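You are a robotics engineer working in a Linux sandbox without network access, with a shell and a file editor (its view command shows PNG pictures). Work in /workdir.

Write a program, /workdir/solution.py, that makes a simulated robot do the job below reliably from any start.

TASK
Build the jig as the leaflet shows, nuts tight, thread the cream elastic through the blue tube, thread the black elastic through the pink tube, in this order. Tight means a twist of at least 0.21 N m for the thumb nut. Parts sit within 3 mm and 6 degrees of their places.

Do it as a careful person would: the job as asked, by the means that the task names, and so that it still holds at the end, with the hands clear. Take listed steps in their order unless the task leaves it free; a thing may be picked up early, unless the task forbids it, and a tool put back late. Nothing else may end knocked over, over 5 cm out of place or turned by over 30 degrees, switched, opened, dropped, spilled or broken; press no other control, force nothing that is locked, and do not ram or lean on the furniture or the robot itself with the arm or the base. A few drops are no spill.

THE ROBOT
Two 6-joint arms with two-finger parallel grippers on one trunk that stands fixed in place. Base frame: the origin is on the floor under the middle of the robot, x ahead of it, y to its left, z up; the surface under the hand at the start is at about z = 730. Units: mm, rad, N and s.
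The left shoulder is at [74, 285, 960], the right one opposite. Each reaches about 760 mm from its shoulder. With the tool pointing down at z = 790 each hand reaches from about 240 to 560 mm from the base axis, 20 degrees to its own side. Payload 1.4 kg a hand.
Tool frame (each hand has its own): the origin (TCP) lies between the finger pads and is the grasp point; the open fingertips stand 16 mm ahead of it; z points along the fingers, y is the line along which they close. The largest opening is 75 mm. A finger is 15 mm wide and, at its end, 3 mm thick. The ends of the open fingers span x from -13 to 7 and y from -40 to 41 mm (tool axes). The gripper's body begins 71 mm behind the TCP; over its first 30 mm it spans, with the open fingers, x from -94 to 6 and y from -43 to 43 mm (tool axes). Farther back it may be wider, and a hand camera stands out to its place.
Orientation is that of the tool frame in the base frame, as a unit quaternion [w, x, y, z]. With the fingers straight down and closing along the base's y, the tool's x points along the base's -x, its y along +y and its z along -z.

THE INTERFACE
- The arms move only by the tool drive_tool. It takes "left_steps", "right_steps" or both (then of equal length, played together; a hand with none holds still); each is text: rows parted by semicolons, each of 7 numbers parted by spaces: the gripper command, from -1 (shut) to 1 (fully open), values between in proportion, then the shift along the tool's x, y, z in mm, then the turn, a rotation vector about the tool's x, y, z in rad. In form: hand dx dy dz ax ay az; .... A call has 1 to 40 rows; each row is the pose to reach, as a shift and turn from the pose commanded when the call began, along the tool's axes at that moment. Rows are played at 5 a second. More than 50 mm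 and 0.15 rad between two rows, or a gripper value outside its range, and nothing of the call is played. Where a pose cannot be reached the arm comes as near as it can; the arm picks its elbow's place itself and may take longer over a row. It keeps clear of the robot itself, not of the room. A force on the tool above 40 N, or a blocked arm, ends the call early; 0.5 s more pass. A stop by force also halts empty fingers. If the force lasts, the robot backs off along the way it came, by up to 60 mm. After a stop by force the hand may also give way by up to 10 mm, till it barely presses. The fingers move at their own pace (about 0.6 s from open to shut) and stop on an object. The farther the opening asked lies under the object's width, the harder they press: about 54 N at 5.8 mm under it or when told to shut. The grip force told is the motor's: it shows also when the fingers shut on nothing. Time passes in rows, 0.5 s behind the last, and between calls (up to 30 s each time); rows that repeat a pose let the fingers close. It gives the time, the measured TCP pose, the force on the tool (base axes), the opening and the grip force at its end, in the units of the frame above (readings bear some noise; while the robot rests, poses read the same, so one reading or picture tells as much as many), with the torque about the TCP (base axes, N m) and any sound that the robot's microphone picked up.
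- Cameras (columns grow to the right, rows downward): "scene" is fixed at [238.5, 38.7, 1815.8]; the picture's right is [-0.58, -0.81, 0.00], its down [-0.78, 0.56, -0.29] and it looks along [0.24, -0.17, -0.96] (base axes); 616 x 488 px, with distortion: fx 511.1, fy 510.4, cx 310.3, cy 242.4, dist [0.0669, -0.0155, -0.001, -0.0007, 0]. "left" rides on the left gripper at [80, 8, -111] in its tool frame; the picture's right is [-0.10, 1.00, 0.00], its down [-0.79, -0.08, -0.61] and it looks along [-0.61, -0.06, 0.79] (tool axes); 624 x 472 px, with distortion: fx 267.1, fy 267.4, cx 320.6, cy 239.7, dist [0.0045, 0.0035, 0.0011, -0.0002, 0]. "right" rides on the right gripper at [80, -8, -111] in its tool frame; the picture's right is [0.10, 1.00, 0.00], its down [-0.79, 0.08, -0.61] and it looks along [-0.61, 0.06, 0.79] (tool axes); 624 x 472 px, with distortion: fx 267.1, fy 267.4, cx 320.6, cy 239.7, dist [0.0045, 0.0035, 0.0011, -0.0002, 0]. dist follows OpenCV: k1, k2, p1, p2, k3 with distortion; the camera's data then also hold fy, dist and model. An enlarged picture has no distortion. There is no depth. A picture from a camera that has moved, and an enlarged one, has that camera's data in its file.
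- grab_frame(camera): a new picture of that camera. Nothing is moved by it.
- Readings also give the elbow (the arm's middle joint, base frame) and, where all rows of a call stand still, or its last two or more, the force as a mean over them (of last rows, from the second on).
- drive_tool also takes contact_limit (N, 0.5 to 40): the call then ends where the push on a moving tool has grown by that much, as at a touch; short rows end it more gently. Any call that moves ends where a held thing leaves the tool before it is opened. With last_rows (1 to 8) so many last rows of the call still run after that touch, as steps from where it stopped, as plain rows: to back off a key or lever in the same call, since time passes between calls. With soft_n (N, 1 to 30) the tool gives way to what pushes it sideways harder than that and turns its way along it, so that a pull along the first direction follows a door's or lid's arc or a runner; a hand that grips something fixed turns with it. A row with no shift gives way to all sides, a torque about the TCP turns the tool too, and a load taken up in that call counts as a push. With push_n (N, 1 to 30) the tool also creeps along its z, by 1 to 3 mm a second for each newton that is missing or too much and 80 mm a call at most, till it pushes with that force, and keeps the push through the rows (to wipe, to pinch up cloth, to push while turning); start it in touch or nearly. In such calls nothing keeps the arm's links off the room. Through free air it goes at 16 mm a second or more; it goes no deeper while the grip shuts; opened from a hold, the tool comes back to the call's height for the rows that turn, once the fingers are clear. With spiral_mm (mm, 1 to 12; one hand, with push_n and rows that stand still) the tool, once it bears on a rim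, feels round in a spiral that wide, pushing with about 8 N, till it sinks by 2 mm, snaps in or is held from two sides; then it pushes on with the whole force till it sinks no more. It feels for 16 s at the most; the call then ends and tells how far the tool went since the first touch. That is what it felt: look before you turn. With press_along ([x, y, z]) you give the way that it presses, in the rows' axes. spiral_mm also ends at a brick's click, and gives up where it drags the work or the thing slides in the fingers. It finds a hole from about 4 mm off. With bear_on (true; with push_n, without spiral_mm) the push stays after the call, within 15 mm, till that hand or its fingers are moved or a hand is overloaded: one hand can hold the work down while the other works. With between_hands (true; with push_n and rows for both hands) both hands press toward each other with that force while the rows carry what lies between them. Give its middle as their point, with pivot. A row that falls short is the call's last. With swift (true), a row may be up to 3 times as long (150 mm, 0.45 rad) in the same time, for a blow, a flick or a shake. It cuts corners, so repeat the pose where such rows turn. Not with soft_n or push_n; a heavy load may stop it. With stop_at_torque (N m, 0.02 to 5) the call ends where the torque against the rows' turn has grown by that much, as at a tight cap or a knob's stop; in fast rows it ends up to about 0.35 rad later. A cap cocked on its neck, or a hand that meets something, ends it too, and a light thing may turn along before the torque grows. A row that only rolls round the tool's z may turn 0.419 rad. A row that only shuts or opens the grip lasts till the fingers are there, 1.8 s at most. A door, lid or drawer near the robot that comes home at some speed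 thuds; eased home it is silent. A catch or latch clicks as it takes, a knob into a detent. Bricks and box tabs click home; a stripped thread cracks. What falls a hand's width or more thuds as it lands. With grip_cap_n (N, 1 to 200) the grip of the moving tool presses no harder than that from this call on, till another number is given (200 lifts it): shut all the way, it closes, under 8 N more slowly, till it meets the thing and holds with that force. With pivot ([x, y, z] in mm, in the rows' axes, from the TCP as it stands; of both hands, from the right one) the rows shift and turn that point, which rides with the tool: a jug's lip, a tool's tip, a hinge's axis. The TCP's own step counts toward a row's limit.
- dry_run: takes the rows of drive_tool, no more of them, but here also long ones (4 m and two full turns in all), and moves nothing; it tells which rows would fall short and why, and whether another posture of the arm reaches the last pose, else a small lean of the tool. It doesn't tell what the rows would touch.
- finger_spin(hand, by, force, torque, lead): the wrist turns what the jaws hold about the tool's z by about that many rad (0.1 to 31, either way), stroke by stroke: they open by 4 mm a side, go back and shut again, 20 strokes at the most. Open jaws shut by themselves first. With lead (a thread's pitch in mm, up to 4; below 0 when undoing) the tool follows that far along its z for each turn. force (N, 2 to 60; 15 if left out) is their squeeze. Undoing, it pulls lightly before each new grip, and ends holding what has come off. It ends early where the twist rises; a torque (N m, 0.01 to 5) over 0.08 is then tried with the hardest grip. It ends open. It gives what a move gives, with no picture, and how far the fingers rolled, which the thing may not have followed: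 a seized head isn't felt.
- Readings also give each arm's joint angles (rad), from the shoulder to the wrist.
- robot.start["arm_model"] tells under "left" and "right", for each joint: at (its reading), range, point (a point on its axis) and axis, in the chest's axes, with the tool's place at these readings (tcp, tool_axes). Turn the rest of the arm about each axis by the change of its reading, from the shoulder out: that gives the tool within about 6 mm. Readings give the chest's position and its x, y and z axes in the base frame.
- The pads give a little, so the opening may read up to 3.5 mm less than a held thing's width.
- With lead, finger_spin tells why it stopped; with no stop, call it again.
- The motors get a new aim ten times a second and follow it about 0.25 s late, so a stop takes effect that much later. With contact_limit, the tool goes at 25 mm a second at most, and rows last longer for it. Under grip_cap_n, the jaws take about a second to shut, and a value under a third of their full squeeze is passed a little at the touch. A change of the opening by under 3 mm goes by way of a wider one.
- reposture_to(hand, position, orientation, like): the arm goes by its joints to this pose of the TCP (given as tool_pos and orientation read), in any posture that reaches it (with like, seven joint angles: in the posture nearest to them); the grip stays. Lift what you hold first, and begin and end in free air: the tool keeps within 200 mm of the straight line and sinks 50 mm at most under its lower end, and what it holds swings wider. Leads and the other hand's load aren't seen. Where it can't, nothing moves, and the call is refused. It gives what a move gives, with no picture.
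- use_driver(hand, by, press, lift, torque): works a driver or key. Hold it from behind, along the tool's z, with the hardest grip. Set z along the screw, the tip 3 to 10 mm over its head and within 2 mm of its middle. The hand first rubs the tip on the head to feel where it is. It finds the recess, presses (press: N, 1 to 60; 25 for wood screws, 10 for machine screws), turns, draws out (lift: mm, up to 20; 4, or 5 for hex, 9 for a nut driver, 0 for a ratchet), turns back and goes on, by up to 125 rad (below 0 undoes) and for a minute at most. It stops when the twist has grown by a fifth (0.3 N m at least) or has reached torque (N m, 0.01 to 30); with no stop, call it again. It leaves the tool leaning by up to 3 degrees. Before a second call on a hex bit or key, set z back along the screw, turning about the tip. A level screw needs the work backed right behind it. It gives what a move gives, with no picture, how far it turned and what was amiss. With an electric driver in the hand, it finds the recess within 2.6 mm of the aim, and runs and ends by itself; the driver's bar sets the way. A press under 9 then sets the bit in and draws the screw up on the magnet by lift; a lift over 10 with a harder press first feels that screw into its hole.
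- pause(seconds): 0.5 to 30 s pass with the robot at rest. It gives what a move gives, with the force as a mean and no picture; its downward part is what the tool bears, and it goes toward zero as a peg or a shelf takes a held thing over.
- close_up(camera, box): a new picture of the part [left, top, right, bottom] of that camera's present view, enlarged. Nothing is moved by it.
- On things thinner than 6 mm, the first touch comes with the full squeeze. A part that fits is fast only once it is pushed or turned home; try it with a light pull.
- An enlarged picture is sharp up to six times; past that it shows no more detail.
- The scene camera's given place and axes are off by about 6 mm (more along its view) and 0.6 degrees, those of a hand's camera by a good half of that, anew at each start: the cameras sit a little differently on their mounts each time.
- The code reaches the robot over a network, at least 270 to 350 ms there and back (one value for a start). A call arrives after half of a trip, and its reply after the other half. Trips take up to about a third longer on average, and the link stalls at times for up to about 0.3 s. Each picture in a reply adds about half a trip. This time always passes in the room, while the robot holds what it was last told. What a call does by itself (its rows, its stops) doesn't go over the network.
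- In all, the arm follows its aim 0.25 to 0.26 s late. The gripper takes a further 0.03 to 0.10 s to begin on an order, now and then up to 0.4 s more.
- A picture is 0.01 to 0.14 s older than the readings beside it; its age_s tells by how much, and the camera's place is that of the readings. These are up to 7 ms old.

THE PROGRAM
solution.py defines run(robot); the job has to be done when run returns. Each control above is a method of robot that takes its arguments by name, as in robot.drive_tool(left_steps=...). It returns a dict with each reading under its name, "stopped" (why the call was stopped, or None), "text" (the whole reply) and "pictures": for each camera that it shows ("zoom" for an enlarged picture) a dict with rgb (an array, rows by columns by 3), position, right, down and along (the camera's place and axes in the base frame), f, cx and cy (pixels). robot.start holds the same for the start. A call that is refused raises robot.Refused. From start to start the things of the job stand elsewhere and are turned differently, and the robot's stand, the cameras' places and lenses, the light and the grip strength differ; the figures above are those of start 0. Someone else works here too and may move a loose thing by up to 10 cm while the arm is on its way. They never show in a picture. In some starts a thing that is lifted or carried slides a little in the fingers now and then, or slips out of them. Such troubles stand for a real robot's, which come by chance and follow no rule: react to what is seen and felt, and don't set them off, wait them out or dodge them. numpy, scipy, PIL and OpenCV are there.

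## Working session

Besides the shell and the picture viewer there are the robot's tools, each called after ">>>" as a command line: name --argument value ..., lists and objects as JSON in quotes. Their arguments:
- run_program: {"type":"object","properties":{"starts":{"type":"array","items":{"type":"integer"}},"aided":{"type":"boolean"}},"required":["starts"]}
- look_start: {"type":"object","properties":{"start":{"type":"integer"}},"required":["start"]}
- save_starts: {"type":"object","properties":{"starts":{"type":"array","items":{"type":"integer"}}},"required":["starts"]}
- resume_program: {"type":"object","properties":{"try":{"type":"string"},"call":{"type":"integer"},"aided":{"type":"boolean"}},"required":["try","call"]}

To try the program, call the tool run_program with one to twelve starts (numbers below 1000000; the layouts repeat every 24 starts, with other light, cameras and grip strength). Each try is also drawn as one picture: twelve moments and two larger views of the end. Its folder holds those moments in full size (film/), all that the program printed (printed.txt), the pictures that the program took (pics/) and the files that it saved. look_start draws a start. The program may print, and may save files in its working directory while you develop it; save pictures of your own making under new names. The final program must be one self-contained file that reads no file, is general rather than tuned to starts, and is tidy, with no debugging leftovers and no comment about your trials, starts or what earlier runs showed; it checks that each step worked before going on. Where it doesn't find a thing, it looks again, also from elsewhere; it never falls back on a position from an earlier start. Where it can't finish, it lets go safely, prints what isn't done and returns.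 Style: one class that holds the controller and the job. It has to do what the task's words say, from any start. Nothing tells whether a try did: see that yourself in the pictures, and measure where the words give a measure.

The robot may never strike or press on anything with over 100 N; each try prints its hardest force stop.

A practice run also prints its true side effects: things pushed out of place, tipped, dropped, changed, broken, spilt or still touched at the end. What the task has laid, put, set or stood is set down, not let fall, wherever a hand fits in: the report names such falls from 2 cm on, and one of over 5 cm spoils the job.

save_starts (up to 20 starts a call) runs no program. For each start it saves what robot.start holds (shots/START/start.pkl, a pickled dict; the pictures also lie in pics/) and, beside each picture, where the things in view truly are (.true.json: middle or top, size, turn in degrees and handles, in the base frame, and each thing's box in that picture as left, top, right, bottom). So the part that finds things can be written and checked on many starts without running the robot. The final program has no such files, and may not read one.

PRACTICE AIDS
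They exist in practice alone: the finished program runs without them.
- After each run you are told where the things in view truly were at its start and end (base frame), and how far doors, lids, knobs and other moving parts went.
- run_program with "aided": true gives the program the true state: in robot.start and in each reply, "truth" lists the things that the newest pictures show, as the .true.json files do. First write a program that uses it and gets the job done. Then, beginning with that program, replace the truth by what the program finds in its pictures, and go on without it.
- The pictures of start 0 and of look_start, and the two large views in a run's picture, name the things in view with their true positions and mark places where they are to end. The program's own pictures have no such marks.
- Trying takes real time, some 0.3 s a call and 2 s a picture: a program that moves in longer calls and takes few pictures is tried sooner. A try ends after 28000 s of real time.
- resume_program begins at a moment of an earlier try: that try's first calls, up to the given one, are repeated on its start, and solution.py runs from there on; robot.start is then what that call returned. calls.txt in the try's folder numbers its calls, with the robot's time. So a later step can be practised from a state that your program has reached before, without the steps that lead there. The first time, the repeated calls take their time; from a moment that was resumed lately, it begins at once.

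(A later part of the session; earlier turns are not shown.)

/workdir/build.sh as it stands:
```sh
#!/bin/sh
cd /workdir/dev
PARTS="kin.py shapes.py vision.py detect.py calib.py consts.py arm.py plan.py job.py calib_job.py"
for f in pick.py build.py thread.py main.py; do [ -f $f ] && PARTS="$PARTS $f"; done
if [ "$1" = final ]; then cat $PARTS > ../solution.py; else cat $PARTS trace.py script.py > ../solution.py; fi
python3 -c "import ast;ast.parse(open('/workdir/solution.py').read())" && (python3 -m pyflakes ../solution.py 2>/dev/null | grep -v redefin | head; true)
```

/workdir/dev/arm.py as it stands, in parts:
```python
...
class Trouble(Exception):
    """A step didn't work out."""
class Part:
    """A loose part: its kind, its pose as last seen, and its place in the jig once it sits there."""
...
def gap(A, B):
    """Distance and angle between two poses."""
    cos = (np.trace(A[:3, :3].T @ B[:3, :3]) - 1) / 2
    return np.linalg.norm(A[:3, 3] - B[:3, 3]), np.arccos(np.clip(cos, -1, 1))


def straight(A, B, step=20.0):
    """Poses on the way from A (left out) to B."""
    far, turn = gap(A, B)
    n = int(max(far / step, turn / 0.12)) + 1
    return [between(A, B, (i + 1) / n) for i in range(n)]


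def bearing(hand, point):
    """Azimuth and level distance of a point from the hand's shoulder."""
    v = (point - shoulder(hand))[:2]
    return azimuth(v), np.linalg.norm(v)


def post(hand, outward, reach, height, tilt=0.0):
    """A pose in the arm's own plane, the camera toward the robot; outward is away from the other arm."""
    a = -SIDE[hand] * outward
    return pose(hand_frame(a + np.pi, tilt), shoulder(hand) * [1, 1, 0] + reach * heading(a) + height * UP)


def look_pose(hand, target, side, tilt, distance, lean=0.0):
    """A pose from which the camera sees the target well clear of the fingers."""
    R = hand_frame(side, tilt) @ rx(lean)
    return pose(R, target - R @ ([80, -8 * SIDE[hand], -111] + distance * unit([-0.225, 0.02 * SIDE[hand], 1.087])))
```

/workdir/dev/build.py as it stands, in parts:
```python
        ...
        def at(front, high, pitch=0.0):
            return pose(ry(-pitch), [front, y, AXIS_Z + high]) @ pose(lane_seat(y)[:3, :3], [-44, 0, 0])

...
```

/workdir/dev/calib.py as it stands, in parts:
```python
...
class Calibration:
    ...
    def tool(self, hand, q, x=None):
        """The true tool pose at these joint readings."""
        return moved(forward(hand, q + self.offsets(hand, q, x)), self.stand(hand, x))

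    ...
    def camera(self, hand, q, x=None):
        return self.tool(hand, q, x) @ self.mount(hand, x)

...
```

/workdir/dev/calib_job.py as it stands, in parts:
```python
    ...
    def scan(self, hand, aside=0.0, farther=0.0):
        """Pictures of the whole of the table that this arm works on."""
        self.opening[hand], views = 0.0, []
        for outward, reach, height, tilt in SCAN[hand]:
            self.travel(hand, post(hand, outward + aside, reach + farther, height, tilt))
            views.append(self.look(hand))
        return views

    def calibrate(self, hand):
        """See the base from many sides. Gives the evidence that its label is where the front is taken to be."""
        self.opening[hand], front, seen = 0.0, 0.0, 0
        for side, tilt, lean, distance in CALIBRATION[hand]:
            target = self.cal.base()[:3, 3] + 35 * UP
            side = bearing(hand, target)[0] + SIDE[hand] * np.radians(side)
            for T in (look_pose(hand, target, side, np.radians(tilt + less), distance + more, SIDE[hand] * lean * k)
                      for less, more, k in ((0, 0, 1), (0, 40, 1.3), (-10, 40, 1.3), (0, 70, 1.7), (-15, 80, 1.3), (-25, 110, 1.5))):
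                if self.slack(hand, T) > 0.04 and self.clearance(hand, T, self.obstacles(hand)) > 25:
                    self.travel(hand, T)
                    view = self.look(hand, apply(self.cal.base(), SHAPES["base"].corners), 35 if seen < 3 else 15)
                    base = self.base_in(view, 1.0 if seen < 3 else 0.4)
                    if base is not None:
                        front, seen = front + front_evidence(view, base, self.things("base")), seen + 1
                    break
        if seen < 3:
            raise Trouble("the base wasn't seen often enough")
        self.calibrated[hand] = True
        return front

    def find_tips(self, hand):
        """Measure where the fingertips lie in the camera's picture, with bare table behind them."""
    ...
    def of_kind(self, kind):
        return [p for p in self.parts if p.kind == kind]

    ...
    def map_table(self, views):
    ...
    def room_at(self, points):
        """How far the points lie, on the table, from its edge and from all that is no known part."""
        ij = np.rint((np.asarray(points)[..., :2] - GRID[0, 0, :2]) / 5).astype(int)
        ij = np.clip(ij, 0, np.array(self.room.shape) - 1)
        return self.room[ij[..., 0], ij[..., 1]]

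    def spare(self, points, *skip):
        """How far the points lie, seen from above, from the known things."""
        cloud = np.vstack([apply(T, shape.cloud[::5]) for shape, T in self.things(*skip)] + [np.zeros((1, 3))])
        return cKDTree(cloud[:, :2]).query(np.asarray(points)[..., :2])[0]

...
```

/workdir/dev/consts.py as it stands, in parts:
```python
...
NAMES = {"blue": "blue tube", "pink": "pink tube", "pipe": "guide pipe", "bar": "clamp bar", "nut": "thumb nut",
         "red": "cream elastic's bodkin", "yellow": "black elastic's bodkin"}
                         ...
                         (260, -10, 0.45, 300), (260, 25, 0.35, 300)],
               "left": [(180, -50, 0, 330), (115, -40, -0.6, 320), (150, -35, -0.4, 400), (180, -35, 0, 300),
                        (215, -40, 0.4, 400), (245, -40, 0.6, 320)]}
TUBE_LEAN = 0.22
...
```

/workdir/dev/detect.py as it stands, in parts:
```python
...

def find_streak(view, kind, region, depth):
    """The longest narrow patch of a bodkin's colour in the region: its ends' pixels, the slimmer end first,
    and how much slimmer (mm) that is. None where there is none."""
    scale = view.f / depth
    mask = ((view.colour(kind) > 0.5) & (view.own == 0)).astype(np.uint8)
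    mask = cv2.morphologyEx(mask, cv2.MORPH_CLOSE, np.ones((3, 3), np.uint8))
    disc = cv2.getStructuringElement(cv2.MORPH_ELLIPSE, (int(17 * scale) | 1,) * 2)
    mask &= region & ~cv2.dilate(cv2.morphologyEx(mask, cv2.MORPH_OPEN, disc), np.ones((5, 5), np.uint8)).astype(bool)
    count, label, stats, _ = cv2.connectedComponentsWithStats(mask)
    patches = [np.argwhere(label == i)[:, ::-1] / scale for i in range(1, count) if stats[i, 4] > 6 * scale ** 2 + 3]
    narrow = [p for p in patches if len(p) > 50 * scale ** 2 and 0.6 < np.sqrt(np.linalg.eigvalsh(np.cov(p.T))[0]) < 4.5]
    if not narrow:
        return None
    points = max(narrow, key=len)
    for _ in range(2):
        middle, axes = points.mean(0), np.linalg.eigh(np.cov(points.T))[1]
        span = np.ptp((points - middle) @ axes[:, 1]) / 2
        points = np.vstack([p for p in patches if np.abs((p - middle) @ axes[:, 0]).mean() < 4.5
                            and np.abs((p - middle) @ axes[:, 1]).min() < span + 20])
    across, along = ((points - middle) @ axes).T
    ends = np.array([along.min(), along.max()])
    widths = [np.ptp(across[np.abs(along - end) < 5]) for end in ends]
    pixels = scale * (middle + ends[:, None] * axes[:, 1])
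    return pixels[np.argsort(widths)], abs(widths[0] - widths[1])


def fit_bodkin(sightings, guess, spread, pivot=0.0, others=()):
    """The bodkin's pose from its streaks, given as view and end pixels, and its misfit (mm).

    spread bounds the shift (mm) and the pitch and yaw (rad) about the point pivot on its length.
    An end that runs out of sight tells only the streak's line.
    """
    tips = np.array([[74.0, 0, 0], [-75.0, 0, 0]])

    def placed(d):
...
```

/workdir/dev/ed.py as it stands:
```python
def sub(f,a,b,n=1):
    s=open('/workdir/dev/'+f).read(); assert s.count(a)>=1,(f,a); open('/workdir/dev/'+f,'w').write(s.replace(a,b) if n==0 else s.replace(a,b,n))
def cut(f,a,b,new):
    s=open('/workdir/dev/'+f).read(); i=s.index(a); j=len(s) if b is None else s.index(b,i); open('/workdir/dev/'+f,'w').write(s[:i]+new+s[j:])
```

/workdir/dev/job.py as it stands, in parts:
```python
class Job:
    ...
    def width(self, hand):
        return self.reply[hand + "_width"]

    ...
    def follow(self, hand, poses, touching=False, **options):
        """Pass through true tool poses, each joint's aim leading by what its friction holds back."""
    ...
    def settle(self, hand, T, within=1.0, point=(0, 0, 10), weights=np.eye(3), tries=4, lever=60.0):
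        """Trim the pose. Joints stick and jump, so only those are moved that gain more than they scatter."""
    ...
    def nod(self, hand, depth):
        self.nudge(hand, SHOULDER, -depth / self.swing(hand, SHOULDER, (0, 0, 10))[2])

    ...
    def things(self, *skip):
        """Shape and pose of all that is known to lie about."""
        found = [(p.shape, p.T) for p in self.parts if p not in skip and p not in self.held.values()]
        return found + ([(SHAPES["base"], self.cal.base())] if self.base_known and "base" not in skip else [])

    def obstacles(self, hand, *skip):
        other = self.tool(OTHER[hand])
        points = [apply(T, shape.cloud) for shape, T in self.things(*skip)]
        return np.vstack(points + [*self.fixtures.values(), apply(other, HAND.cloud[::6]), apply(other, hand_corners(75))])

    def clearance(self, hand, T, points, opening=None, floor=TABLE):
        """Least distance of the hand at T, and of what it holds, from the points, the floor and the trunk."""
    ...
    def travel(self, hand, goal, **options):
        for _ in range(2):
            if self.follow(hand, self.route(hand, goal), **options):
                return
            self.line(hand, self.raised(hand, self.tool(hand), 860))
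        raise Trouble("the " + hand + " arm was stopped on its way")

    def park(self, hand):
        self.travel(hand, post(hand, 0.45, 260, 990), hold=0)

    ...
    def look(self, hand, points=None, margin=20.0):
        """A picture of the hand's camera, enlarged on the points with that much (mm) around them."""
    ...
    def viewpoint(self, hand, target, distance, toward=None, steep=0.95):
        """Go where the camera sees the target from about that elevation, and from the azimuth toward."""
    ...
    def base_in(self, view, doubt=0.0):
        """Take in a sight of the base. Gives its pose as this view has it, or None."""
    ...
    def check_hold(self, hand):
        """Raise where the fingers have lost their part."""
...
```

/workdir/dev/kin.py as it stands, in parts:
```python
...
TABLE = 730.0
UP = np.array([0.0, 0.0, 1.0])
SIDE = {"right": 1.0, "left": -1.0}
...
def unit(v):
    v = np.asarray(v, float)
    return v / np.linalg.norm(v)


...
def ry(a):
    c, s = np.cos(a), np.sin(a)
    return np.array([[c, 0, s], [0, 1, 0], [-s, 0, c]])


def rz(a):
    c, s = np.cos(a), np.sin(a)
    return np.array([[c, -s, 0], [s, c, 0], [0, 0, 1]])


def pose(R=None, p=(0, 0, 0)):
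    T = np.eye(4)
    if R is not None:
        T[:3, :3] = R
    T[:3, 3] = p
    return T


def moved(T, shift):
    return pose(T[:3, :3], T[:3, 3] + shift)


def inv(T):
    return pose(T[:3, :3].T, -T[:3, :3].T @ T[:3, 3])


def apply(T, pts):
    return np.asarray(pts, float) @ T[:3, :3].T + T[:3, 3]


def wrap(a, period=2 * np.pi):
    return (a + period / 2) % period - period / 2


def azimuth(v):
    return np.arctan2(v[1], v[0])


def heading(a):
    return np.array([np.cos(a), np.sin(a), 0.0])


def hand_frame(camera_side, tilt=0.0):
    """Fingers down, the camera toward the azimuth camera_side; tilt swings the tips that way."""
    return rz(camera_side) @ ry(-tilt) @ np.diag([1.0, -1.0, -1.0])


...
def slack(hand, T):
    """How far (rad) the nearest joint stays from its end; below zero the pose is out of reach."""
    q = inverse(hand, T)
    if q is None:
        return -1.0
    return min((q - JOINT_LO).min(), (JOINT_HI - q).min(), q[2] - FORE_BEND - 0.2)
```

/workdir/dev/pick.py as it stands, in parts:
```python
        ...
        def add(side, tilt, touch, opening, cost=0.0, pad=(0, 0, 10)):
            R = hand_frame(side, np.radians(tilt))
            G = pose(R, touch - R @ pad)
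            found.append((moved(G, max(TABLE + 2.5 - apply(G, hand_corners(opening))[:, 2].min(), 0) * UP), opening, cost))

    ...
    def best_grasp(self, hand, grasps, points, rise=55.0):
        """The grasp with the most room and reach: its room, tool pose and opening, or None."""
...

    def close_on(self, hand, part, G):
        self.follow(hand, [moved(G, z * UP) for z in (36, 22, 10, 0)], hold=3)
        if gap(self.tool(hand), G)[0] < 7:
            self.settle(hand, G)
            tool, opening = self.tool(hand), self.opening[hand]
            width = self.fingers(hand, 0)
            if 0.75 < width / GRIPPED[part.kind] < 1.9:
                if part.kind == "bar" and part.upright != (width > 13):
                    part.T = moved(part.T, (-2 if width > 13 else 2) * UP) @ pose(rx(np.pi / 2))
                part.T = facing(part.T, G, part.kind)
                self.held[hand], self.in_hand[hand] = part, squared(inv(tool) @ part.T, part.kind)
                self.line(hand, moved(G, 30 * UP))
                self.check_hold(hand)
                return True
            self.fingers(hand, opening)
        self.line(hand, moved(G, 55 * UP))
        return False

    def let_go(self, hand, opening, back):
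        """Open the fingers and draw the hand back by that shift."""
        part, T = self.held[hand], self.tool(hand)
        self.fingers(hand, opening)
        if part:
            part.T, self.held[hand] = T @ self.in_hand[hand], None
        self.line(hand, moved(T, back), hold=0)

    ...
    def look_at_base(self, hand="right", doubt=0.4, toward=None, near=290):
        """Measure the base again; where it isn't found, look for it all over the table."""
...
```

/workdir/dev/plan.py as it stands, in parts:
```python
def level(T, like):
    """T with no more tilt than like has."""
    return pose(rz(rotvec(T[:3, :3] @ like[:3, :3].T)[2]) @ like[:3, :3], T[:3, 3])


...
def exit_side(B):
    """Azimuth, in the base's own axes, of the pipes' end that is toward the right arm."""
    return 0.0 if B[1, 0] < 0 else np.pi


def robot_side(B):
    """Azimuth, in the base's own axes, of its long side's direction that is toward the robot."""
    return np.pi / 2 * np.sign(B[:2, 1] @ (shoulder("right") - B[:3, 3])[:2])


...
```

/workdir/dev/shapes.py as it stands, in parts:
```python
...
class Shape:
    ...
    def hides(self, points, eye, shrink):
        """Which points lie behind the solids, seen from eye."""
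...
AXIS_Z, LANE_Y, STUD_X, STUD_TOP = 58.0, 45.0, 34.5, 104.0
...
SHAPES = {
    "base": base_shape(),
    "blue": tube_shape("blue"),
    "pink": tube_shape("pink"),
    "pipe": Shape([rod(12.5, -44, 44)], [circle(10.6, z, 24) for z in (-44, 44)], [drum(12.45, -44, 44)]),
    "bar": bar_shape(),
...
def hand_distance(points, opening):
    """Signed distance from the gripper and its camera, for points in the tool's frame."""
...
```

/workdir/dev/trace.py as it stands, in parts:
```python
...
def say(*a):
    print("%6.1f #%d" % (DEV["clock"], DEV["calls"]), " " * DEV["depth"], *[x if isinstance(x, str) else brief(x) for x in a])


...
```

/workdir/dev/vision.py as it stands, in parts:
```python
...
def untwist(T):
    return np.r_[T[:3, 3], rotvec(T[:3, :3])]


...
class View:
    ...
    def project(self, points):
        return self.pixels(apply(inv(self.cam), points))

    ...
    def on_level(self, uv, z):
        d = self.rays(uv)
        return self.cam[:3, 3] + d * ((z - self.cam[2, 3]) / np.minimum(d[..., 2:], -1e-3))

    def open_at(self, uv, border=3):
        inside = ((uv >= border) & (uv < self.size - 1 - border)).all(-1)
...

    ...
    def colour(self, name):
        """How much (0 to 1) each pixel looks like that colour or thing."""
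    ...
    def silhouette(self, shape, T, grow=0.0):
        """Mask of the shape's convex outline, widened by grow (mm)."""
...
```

View /workdir/tmp/m.png

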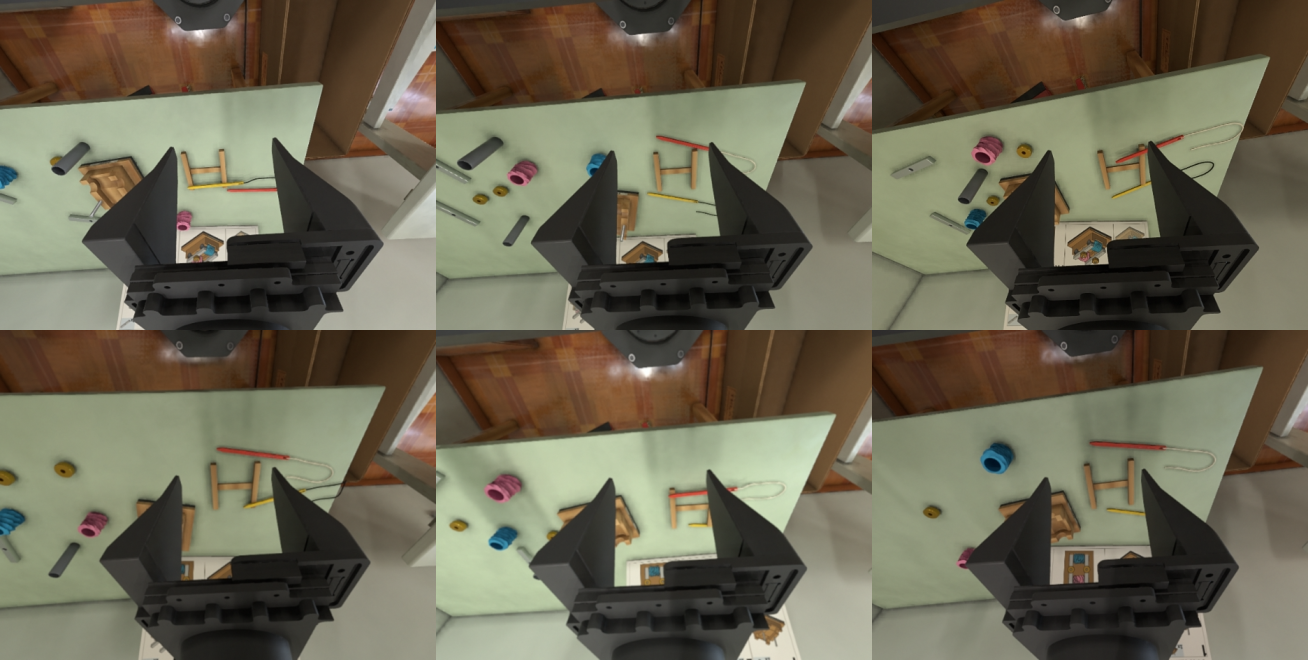

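```bash
cd /workdir/dev; python3 - <<'E'
from ed import *
sub('consts.py','''               "left": [(180, -50, 0, 330), (115, -40, -0.6, 320), (150, -35, -0.4, 400), (180, -35, 0, 300),
                        (215, -40, 0.4, 400), (245, -40, 0.6, 320)]}''','''               "left": [(140, -22, -0.35, 300), (100, -35, -0.35, 300), (240, -10, 0.7, 300), (200, -58, 0.35, 310),
                        (240, -58, 0.1, 320), (120, -20, -0.7, 460), (240, -50, 0.7, 520), (235, -58, 0.7, 440)]}
LEEWAYS = sorted(np.mgrid[-20:21:20, -30:21:10, -0.4:0.41:0.2, -40:121:40].reshape(4, -1).T,
                 key=lambda v: np.linalg.norm(v / [25, 12, 0.4, 50]))''')
cut('calib_job.py','''            side = bearing(hand, target)[0] + SIDE[hand] * np.radians(side)
''','''                if self.slack(hand, T) > 0.04 and self.clearance(hand, T, self.obstacles(hand)) > 25:''','''            ahead, points = bearing(hand, target)[0], self.obstacles(hand)
            for aside, up, over, farther in LEEWAYS:
                T = look_pose(hand, target, ahead + SIDE[hand] * np.radians(side + aside), np.radians(max(tilt + up, -62)),
                              distance + farther, SIDE[hand] * (lean + over))
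''')
sub('calib_job.py','''self.clearance(hand, T, self.obstacles(hand)) > 25:
                    self.travel(hand, T)
                    view''','''self.clearance(hand, T, points) > 25:
                    self.travel(hand, T)
                    view''')
sub('detect.py','def find_streak(view, kind, region, depth):','def find_streak(view, kind, region, depths):')
sub('detect.py','''    scale = view.f / depth
    mask = ((view.colour(kind)''','''    scale = view.f / np.mean(depths)
    mask = ((view.colour(kind)''')
sub('detect.py','(int(17 * scale) | 1,) * 2','(int(17 * view.f / np.min(depths)) | 1,) * 2')
cut('detect.py','def fit_bodkin(',None,'''def fit_bodkin(sightings, guess, spread, pivot=0.0, others=(), doubt=0.3, ends=2):
    """The bodkin's pose from its streaks, given as view and end pixels, and its misfit (mm).

    spread bounds the shift (mm) and the pitch and yaw (rad) about the point pivot on its length,
    doubt the error of each camera's place. Of the tip and the rear, only the first ends count as
    free to be seen; an end that runs out of sight tells only the streak's line.
    """
    tips = np.array([[74.0, 0, 0], [-75.0, 0, 0]])
    spread = np.r_[spread, [doubt] * 3 * len(sightings)]

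    def placed(d):
        return guess @ pose(rz(d[4]) @ ry(d[3]), d[:3] + [pivot, 0, 0]) @ pose(None, [-pivot, 0, 0])

    rules = []
    for i, (view, pixels) in enumerate(sightings):
        drawn = view.project(apply(guess, tips))
        pixels = pixels if (pixels[0] - pixels[1]) @ (drawn[0] - drawn[1]) > 0 else pixels[::-1]
        eye, rays = view.cam[:3, 3], [unit(r) for r in view.rays(pixels)]
        normal = unit(np.cross(*rays))
        for k, (tip, ray, end) in enumerate(zip(tips, rays, pixels)):
            spot = np.linalg.lstsq(np.column_stack([guess[:3, 0], -ray]), eye - guess[:3, 3], rcond=None)[0][0]
            rules.append(([np.clip(spot, -75, 75), 0, 0], i, normal / 0.6))
            beyond = apply(guess, [[spot + np.sign(tip[0]) * 5, 0, 0]])
            hidden = any(s.hides(apply(inv(T), beyond), apply(inv(T), eye), -3)[0] for s, T in others)
            if k < ends and view.open_at(end + 6 * unit(end - pixels[1 - k])) and not hidden:
                rules.append((tip, i, np.cross(normal, ray)))

    def misfit(d):
        T, eyes = placed(d), [view.cam[:3, 3] for view, _ in sightings] + d[5:].reshape(-1, 3)
        return np.r_[[(apply(T, point) - eyes[i]) @ weight for point, i, weight in rules], d / spread]

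    found = least_squares(misfit, np.zeros(len(spread)), loss="soft_l1", f_scale=2.0, x_scale=spread)
    return placed(found.x), 0.6 * np.abs(found.fun[:len(rules)]).max()
''')
sub('pick.py','''    def close_on(self, hand, part, G):
''','''    def close_on(self, hand, part, G, away=30 * UP):
        """Come down on the grasp, shut the fingers and move off by away. False where they hold nothing."""
''')
sub('pick.py','''                self.line(hand, moved(G, 30 * UP))
                self.check_hold(hand)
                return True''','''                self.line(hand, moved(G, away))
                self.check_hold(hand)
                return True''')
E
cat > thread.py <<'E'

    # ------------------------------------------------------------ taking a bodkin

    def spot_bodkin(self, hand, kind):
        """Look the table over for a bodkin. Gives it as a part, roughly placed."""
        for attempt in range(3):
            views, found = self.scan(hand, 0.15 * (-1) ** attempt * (attempt > 0), 25.0 * attempt), []
            for view in views:
                spots = view.on_level(np.argwhere(view.own >= 0)[:, ::-1], TABLE + 5).reshape(*view.own.shape, 3)
                region = (np.abs(spots[..., :2] - [470, -150]) < [250, 520]).all(2)
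                streak = find_streak(view, kind, region, view.cam[2, 3] - TABLE + 30)
                if streak is not None:
                    tip, rear = sorted(view.on_level(streak[0], TABLE + 5), key=lambda p: p[1])
                    found.append((abs(np.linalg.norm(tip - rear) - 150), pose(rz(azimuth(tip - rear)), (tip + rear) / 2)))
            short, T = min(found, key=lambda f: f[0], default=(np.inf, None))
            if short < (25, 60, 110)[attempt]:
                self.parts = [p for p in self.parts if p.kind != kind] + [Part(kind, T)]
                self.map_table(views)
                return self.parts[-1]
        raise Trouble("the " + NAMES[kind] + " wasn't found")

    def streak_of(self, view, part, T, leeway):
        depths = apply(inv(view.cam) @ T, [[75, 0, 0], [-75, 0, 0]])[:, 2]
        return find_streak(view, part.kind, view.silhouette(part.shape, T, leeway), np.maximum(depths, 80))

    def measure_bodkin(self, hand, part):
        """Fix a lying bodkin's pose from aside and from above. Gives the last view, or None."""
        sightings, slimmer, others = [], 0.5, self.things(part)
        for steep in (0.7, 1.35):
            sides = [azimuth(part.T[:3, 0]) + s * np.pi / 2 for s in (-1, 1)]
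            toward = min(sides, key=lambda a: heading(a) @ heading(bearing(hand, part.T[:3, 3])[0]))
            self.viewpoint(hand, part.T[:3, 3], 230, toward, steep)
            view = self.look(hand, apply(part.T, part.shape.corners), 45)
            streak = self.streak_of(view, part, part.T, 45)
            if streak is None:
                return None
            sightings.append((view, streak[0]))
            part.T, misfit = fit_bodkin(sightings, part.T, [30, 30, 8, 0.1, 0.4], 0, others, 1.5)
            tip = view.project(apply(part.T, [75, 0, 0]))
            slimmer += streak[1] * np.sign(np.diff(np.linalg.norm(streak[0] - tip, axis=1))[0]) * np.sin(steep)
            say("bodkin", part.T, np.degrees([azimuth(part.T[:3, 0]), part.T[2, 0]]), "misfit", misfit, "slimmer", slimmer)
        low = -75 * np.sign(part.T[2, 0])
        heights = apply(part.T, [[low, 0, 0], [-low, 0, 0]])[:, 2] - TABLE
        if heights[0] < 8.5:
            flat = heights[1] < 10.5
            T = pose(rz(azimuth(part.T[:3, 0])), part.T[:3, 3]) if flat else part.T
            T = moved(T, (TABLE + 2.5 - apply(T, [low, 0, 0])[2]) * UP)
            part.T = fit_bodkin(sightings, T, [30, 30, 0.01, 1e-4 if flat else 0.1, 0.4], low, others, 1.5)[0]
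        if slimmer < 0:
            part.T = part.T @ pose(rz(np.pi))
        return view if misfit < 4 else None

    def bodkin_grasp(self, hand, part, view, places, tilts, turns=(0.0,)):
        """The best way to pinch the bodkin with the fingertips' corners, at one of these places along it and
        with the camera toward its rear, turned by one of turns: tool pose and opening, or None."""
        T, points, ranked = part.T, self.obstacles(hand, part), []
        pitch, wood, bare = np.arcsin(T[2, 0]), view.colour("wood"), view.colour("table")
        for place, place_cost in places:
            touch = apply(T, [place, 0, 0])
            touch[2] = max(TABLE - 1.5, touch[2] - 8.5)
            for turn in turns:
                skew = abs(wrap(turn, np.pi))
                for opening in np.array([26, 17]) + 25 * skew:
                    for tilt in tilts:
                        R = hand_frame(azimuth(T[:3, 0]) + np.pi + turn, np.clip(tilt - pitch * np.cos(turn), -0.85, 0.3))
                        G = pose(R, touch - R @ [7 * (tilt < -0.1), 0, 16])
                        reach = min(self.slack(hand, moved(G, z * UP)) for z in (0, 45))
                        if reach < 0.06:
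                            continue
                        feet = np.array([touch + x * heading(azimuth(R[:, 0])) + s * y * R[:, 1]
                                         for x in np.arange(-13, 12, 3.0) for s in (-1, 1)
                                         for y in np.arange(opening / 2 - 2, opening / 2 + 9, 2.0)])
                        uv = view.project(np.column_stack([feet[:, :2], np.full(len(feet), TABLE + 8)]))
                        blocked = (view.at(wood, uv) > 0.5).mean() * (touch[2] < TABLE + 14)
                        cost = place_cost + 100 * blocked + 12 * (view.at(bare, uv) < 0.3).mean() + 4 * skew
                        if blocked < 0.05:
                            ranked.append((cost + (opening < 20) - 10 * min(reach, 0.25), G, opening))
        for _, G, opening in sorted(ranked, key=lambda r: r[0]):
            if min(self.clearance(hand, moved(G, z * UP), points, opening, TABLE - 20) for z in (0, 20, 40)) > 4:
                return G, opening
        return None

    def pinch(self, hand, part, grasp):
        """Take the bodkin up, once a look from over the grasp shows it still there. Out of a pipe it is drawn back."""
        G, self.opening[hand] = grasp
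        before = part.T
        self.travel(hand, moved(G, 42 * UP), hold=3)
        view = self.look(hand, apply(part.T, part.shape.corners), 15)
        streak = self.streak_of(view, part, part.T, 14)
        if streak is None:
            return False
        part.T, misfit = fit_bodkin([(view, streak[0])], part.T, [3, 6, 0.5, 0.02, 0.05], -75, self.things(part))
        say("pinch", untwist(inv(before) @ part.T) * [1, 1, 1, 57, 57, 57], "misfit", misfit)
        if misfit > 5 or gap(before, part.T)[0] > 12:
            return False
        G = pose(G[:3, :3], np.r_[apply(part.T @ inv(before), G[:3, 3])[:2], G[2, 3]])
        tips = [apply(inv(self.lane(y)) @ part.T, [75, 0, 0]) for y in (-LANE_Y, LANE_Y)]
        depth = max(tip[0] + 58 if np.hypot(*tip[1:]) < 18 else 0 for tip in tips)
        return self.close_on(hand, part, G, -depth * part.T[:3, 0] if depth > 0 else 30 * UP)

    def lay_handy(self, hand):
        """Lay the held bodkin on a bare spot near by, turned so that the left hand can take it by its rear."""
        part, points, ranked = self.held[hand], self.obstacles(hand), []
        low = apply(inv(self.in_hand[hand]), [0, 0, 16])[2]
        for x in range(300, 540, 20):
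            for y in range(-40, 220, 20):
                for yaw in np.radians([-100, -80, -60, -40]):
                    T = pose(rz(yaw), [x, y, TABLE + max(2.5, -low)])
                    line = apply(T, [(s, 0, 0) for s in range(-90, 80, 15)])
                    room = min(self.room_at(line).min(), 30)
                    if room >= 15:
                        ranked.append((0.1 * gap(T, part.T)[0] + 10 * gap(T, part.T)[1] - room, T, line))
        for _, T, line in sorted(ranked, key=lambda r: r[0]):
            G, again = T @ inv(self.in_hand[hand]), T @ pose(hand_frame(np.pi, -0.75), [-70, 0, 15])
            if (min(self.slack(hand, G), self.slack(hand, moved(G, 40 * UP))) > 0.06 and self.slack("left", again) > 0.25
                    and self.spare(line, part).min() > 25 and self.clearance(hand, G, points, 30, TABLE - 20) > 8):
                self.travel(hand, moved(G, 30 * UP))
                self.follow(hand, [moved(G, z * UP) for z in (16, 6, 1, -1)], touching=True, hold=3)
                return self.let_go(hand, 24, 50 * UP)
        raise Trouble("no free place for the " + NAMES[part.kind])

    def take_bodkin(self, kind, tilt):
        """Take the bodkin by its rear end with the left hand, so that it lies level when the hand has that tilt."""
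        hand = "left"
        part = (self.of_kind(kind) or [None])[0]
        for _ in range(6):
            part = part or self.spot_bodkin(hand, kind)
            view = self.measure_bodkin(hand, part)
            if view is None:
                part = None
                continue
            grasp = self.bodkin_grasp(hand, part, view, [(-63, 0), (-66, 1), (-60, 1)], [tilt], (0, -0.15, 0.15))
            if grasp is not None:
                if self.pinch(hand, part, grasp):
                    return part
                continue
            turns = [a + b for a in (0, np.pi) for b in (0, -0.3, 0.3, -0.6, 0.6)]
            grasp = self.bodkin_grasp(hand, part, view, [(x, abs(x + 20) / 40) for x in range(-65, 56, 15)],
                                      [0, -0.3, -0.6], turns)
            if grasp is None:
                raise Trouble("the " + NAMES[kind] + " can't be reached")
            if self.pinch(hand, part, grasp):
                self.lay_handy(hand)
        raise Trouble("the " + NAMES[kind] + " couldn't be taken up")

    # ------------------------------------------------------------ threading

    def lane(self, y):
        """The middle of a pipe, with x along it from the left hand's end to the right hand's."""
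        B = self.cal.base()
        return B @ pose(rz(exit_side(B)), [0, y, AXIS_Z])

    def lane_view(self, y, points, steep=None):
        """The right camera's view of the jig and these points, posed in the lane's axes by the base itself.
        Without steep, from where the hand is."""
        L = self.lane(y)
        points = np.vstack([apply(self.cal.base(), SHAPES["base"].corners), apply(L, points)])
        if steep is not None:
            along = apply(inv(L), points)[:, 0]
            target = apply(L, [(along.min() + along.max()) / 2, 0, -15])
            toward = azimuth(self.cal.base()[:3, 0]) + robot_side(self.cal.base())
            self.viewpoint("right", target, max(250, np.ptp(along)), toward, steep)
        view = self.look("right", points, 10)
        base = self.base_in(view, 0.3)
        if base is None:
            raise Trouble("the jig wasn't where it had been")
        view.cam = inv(base @ inv(self.cal.base()) @ self.lane(y)) @ view.cam
        return view

    def watch_bodkin(self, part, y, guess, spread, steeps, ends):
        """The bodkin's pose in the lane's axes, by its tip or by both ends, or None where it isn't seen."""
        jig = [(self.jig(), inv(self.lane(y)) @ self.cal.base())]
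        shown = [[85, 0, 0], [-85 if ends > 1 or guess[0, 3] > 0 else -15, 0, 0]]
        sightings = []
        for steep in steeps:
            view = self.lane_view(y, apply(guess, shown), steep)
            streak = self.streak_of(view, part, guess @ pose(None, [40 * (0 < guess[0, 3] < 60), 0, 0]), 4 * spread[1] + 4)
            if streak is None:
                return None
            sightings.append((view, streak[0]))
        T, misfit = fit_bodkin(sightings, guess, spread, 60, jig, 0.5, ends)
        say("watch", apply(T, [75, 0, 0]), np.degrees([azimuth(T[:3, 0]), T[2, 0]]), "was", apply(guess, [75, 0, 0]), "misfit", misfit)
        return T if misfit < 3 else None

    def aim_bodkin(self, part, y):
        """Bring the held bodkin onto the pipe's axis, its tip just short of the mouth, guided by the right camera."""
        hand = "left"
        self.travel(hand, self.lane(y) @ pose(None, [-150, 0, 8]) @ inv(self.in_hand[hand]))
        wanted, spread, steeps = pose(None, [-130, 0, 0]), [8, 6, 8, 0.08, 0.04], (1.3, 0.55)
        for _ in range(5):
            self.check_hold(hand)
            guess = inv(self.lane(y)) @ self.tool(hand) @ self.in_hand[hand]
            seen = self.watch_bodkin(part, y, guess, spread, steeps, 1)
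            if seen is None and len(steeps) > 1:
                break
            if seen is not None:
                self.in_hand[hand] = inv(self.tool(hand)) @ self.lane(y) @ seen
                off = np.linalg.norm(apply(seen, [[75, 0, 0], [0, 0, 0]])[:, 1:], axis=1)
                if off[0] < 3 and off[1] < 4:
                    return
            if seen is None or len(steeps) == 1 and gap(seen, guess)[0] > 4:
                spread, steeps = [8, 6, 8, 0.08, 0.04], (1.3, 0.55)
                continue
            G = self.lane(y) @ wanted @ inv(self.in_hand[hand])
            self.line(hand, G, step=10, hold=3)
            self.settle(hand, G, point=apply(self.in_hand[hand], [50, 0, 0]), weights=np.eye(3) - 0.8 * np.outer(*[self.lane(y)[:3, 0]] * 2))
            spread, steeps = [3, 2, 3, 0.03, 0.01], (None,)
        raise Trouble("the " + NAMES[part.kind] + " couldn't be aimed at the pipe")

    def feed(self, kind, y):
        """Push the bodkin into the pipe with the left hand till its tip stands out at the far end."""
        hand = "left"
        self.park("right")
        tilt = max((-0.68, -0.62, -0.74, -0.8), key=lambda t: min(
            0.25, *(self.slack(hand, self.lane(y) @ pose(hand_frame(np.pi, t), [x, 0, 10])) for x in (-225, -60))))
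        part = self.take_bodkin(kind, tilt)
        self.aim_bodkin(part, y)
        self.travel("right", post("right", 0.1, 290, 960), hold=0)
        L, points = self.lane(y), self.obstacles(hand)
        start = (inv(L) @ self.tool(hand) @ self.in_hand[hand])[0, 3]
        way = [L @ pose(None, [x, 0, 0]) @ inv(self.in_hand[hand]) for x in np.arange(start, 15, 2.0)]
        way = [G for G in way if hand_distance(apply(inv(G), points), self.width(hand)).min() > 2]
        for leg in (way[:14:3], way[14::5] + way[-1:]):
            done = self.follow(hand, leg, touching=True, hold=3)
            self.check_hold(hand)
            short = (leg[-1][:3, 3] - self.tool(hand)[:3, 3]) @ L[:3, 0]
            say("pushed", inv(L) @ self.tool(hand) @ self.in_hand[hand], "short", short, np.array(self.reply["left_contact_force"]))
            if not done or short > 9:
                self.line(hand, moved(way[0], -15 * L[:3, 0]))
                raise Trouble("the " + NAMES[kind] + " didn't go into the pipe")
        self.nod(hand, 5)
        self.let_go(hand, 22, 45 * UP - 45 * L[:3, 0])
        self.park(hand)
        return part

    def draw(self, part, y):
        """Take the bodkin where it stands out, draw the elastic through and lay the bodkin down."""
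        hand, goal = "right", pose(None, [190, 0, 3 - AXIS_Z])
        for _ in range(5):
            guess = inv(self.lane(y)) @ part.T
            inside = guess[0, 3] < 40
            if inside:
                guess = pose(None, [guess[0, 3], 0, -7])
            seen = self.watch_bodkin(part, y, guess, [20, 2, 1.5, 0.02, 0.02] if inside else [40, 10, 15, 0.25, 0.2],
                                     (1.2, 0.55), 1 if inside else 2)
            if seen is None or seen[0, 3] < -8:
                raise Trouble("the " + NAMES[part.kind] + " doesn't stand out of the pipe")
            part.T = self.lane(y) @ seen
            if seen[0, 3] > 160:
                return
            touch = apply(part.T, [max(57 - seen[0, 3], -20), 0, 0])
            grasps = []
            for tilt in (0.1, 0, -0.1, -0.2):
                R = hand_frame(azimuth(-part.T[:3, 0]), tilt - np.arcsin(part.T[2, 0]))
                G = pose(R, touch - R @ [0, 0, 9])
                if self.slack(hand, self.lane(y) @ moved(goal, 8 * UP) @ inv(part.T) @ G) > 0.04:
                    grasps.append((G, 30, 10 * abs(tilt)))
            choice = self.best_grasp(hand, grasps, self.obstacles(hand, part), 60)
            if choice is None:
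                raise Trouble("the " + NAMES[part.kind] + " can't be reached")
            _, G, self.opening[hand] = choice
            grip = inv(self.lane(y)) @ G
            self.travel(hand, moved(G, 60 * UP), hold=3)
            view = self.lane_view(y, apply(seen, [[85, 0, 0]]))
            L = self.cal.camera(hand, view.joints) @ inv(view.cam)
            L = level(L, self.lane(y))
            part.T = L @ seen
            if self.close_on(hand, part, L @ grip, 2 * UP):
                low = max(-apply(inv(self.in_hand[hand]), [0, 0, 16])[2], 0)
                way = [pose(None, [x, 0, -3]) for x in np.arange(seen[0, 3] + 8, 135, 14.0)]
                way += straight(way[-1] if way else seen, moved(goal, (low - 3) * UP), 12)
                self.follow(hand, [L @ T @ inv(self.in_hand[hand]) for T in way], touching=True, hold=3)
                self.check_hold(hand)
                self.let_go(hand, 26, 60 * UP)
        raise Trouble("the " + NAMES[part.kind] + " couldn't be drawn through")

    def thread(self, kind, y):
        if not self.calibrated["left"]:
            self.park("right")
            self.calibrate("left")
            self.find_tips("left")
        self.draw(self.feed(kind, y), y)
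        self.lane_view(y, [[-200, 0, -58], [270, 0, -58]], 1.2)
        self.through.add(kind)
E
cat > script.py <<'E'

RESUME = "026_start2/state_639.pkl"


def script(job, resumed):
    job.look_at_base()
    job.thread("red", -LANE_Y)
    job.thread("yellow", LANE_Y)
E
cd ..; ./build.sh; ls runs/026_start2/state* runs/026_start3/state*; sed -n '/def calibrate/,/return front/p' dev/calib_job.py
```

```text
runs/026_start2/state_137.pkl
runs/026_start2/state_166.pkl
runs/026_start2/state_209.pkl
runs/026_start2/state_23.pkl
runs/026_start2/state_398.pkl
runs/026_start2/state_45.pkl
runs/026_start2/state_515.pkl
runs/026_start2/state_639.pkl
runs/026_start2/state_67.pkl
runs/026_start2/state_93.pkl
runs/026_start3/state_125.pkl
runs/026_start3/state_158.pkl
runs/026_start3/state_23.pkl
runs/026_start3/state_245.pkl
runs/026_start3/state_455.pkl
runs/026_start3/state_54.pkl
runs/026_start3/state_557.pkl
runs/026_start3/state_670.pkl
runs/026_start3/state_70.pkl
runs/026_start3/state_92.pkl
    def calibrate(self, hand):
        """See the base from many sides. Gives the evidence that its label is where the front is taken to be."""
        self.opening[hand], front, seen = 0.0, 0.0, 0
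        for side, tilt, lean, distance in CALIBRATION[hand]:
            target = self.cal.base()[:3, 3] + 35 * UP
            ahead, points = bearing(hand, target)[0], self.obstacles(hand)
            for aside, up, over, farther in LEEWAYS:
                T = look_pose(hand, target, ahead + SIDE[hand] * np.radians(side + aside), np.radians(max(tilt + up, -62)),
                              distance + farther, SIDE[hand] * (lean + over))
                if self.slack(hand, T) > 0.04 and self.clearance(hand, T, points) > 25:
                    self.travel(hand, T)
                    view = self.look(hand, apply(self.cal.base(), SHAPES["base"].corners), 35 if seen < 3 else 15)
                    base = self.base_in(view, 1.0 if seen < 3 else 0.4)
                    if base is not None:
                        front, seen = front + front_evidence(view, base, self.things("base")), seen + 1
                    break
        if seen < 3:
            raise Trouble("the base wasn't seen often enough")
        self.calibrated[hand] = True
        return front
```

```bash
cd /workdir; sed -i 's#026_start2/state_639#026_start5/state_123#' dev/script.py; ./build.sh
```

```text
(no output)
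```

>>> resume_program --try "026_start5" --call 123 --aided true

```text
start 5: the program ran to its end; ended at 544 s after 127 calls; force stops 0; side effects: none; picture: runs/028_start5/film.png
truly, at the start (base frame, mm): jig base middle [427.0, -220.0, 782.0], turned -75.0 degrees; bunched blue tube middle [574.0, -617.0, 754.0], turned -112.0 degrees; guide pipe middle [694.0, -333.0, 774.0], turned 129.0 degrees; clamp bar middle [398.0, -519.0, 736.0], turned -58.0 degrees; bunched pink tube middle [692.0, -494.0, 754.0], turned 137.0 degrees; guide pipe middle [469.0, -359.0, 774.0], turned 56.0 degrees; clamp bar middle [272.0, -274.0, 736.0], turned -1.0 degrees; thumb nut middle [309.0, -404.0, 738.0], turned -157.0 degrees; thumb nut middle [365.0, -403.0, 738.0], turned 163.0 degrees; cream elastic middle [385.0, 185.0, 732.0]; blue tube top [574.0, -617.0, 754.0], turned -112.0 degrees; black elastic middle [514.0, 168.0, 732.0]; pink tube top [692.0, -494.0, 754.0], turned 137.0 degrees; bodkin middle [367.0, 47.0, 732.0], turned -87.0 degrees; bodkin middle [501.0, 30.0, 732.0], turned -88.0 degrees
truly, at the end (base frame, mm): jig base middle [427.0, -220.0, 782.0], turned -75.0 degrees; bunched blue tube middle [384.0, -233.0, 787.0], turned 15.0 degrees; guide pipe middle [481.0, -247.0, 788.0], turned -165.0 degrees; clamp bar middle [398.0, -519.0, 736.0], turned -58.0 degrees; bunched pink tube middle [471.0, -210.0, 788.0], turned -165.0 degrees; guide pipe middle [385.0, -237.0, 788.0], turned 15.0 degrees; clamp bar middle [272.0, -274.0, 736.0], turned -1.0 degrees; thumb nut middle [309.0, -404.0, 738.0], turned -157.0 degrees; thumb nut middle [365.0, -403.0, 738.0], turned 163.0 degrees; cream elastic middle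 [390.0, -243.0, 763.0]; blue tube top [384.0, -233.0, 787.0], turned 15.0 degrees; black elastic middle [460.0, -53.0, 743.0]; pink tube top [471.0, -210.0, 788.0], turned -165.0 degrees; bodkin middle [475.0, -220.0, 780.0], turned -75.0 degrees; bodkin middle [436.0, -412.0, 732.0], turned -74.0 degrees; leaflet middle [725.0, 4.0, 863.0], turned -79.0 degrees
```

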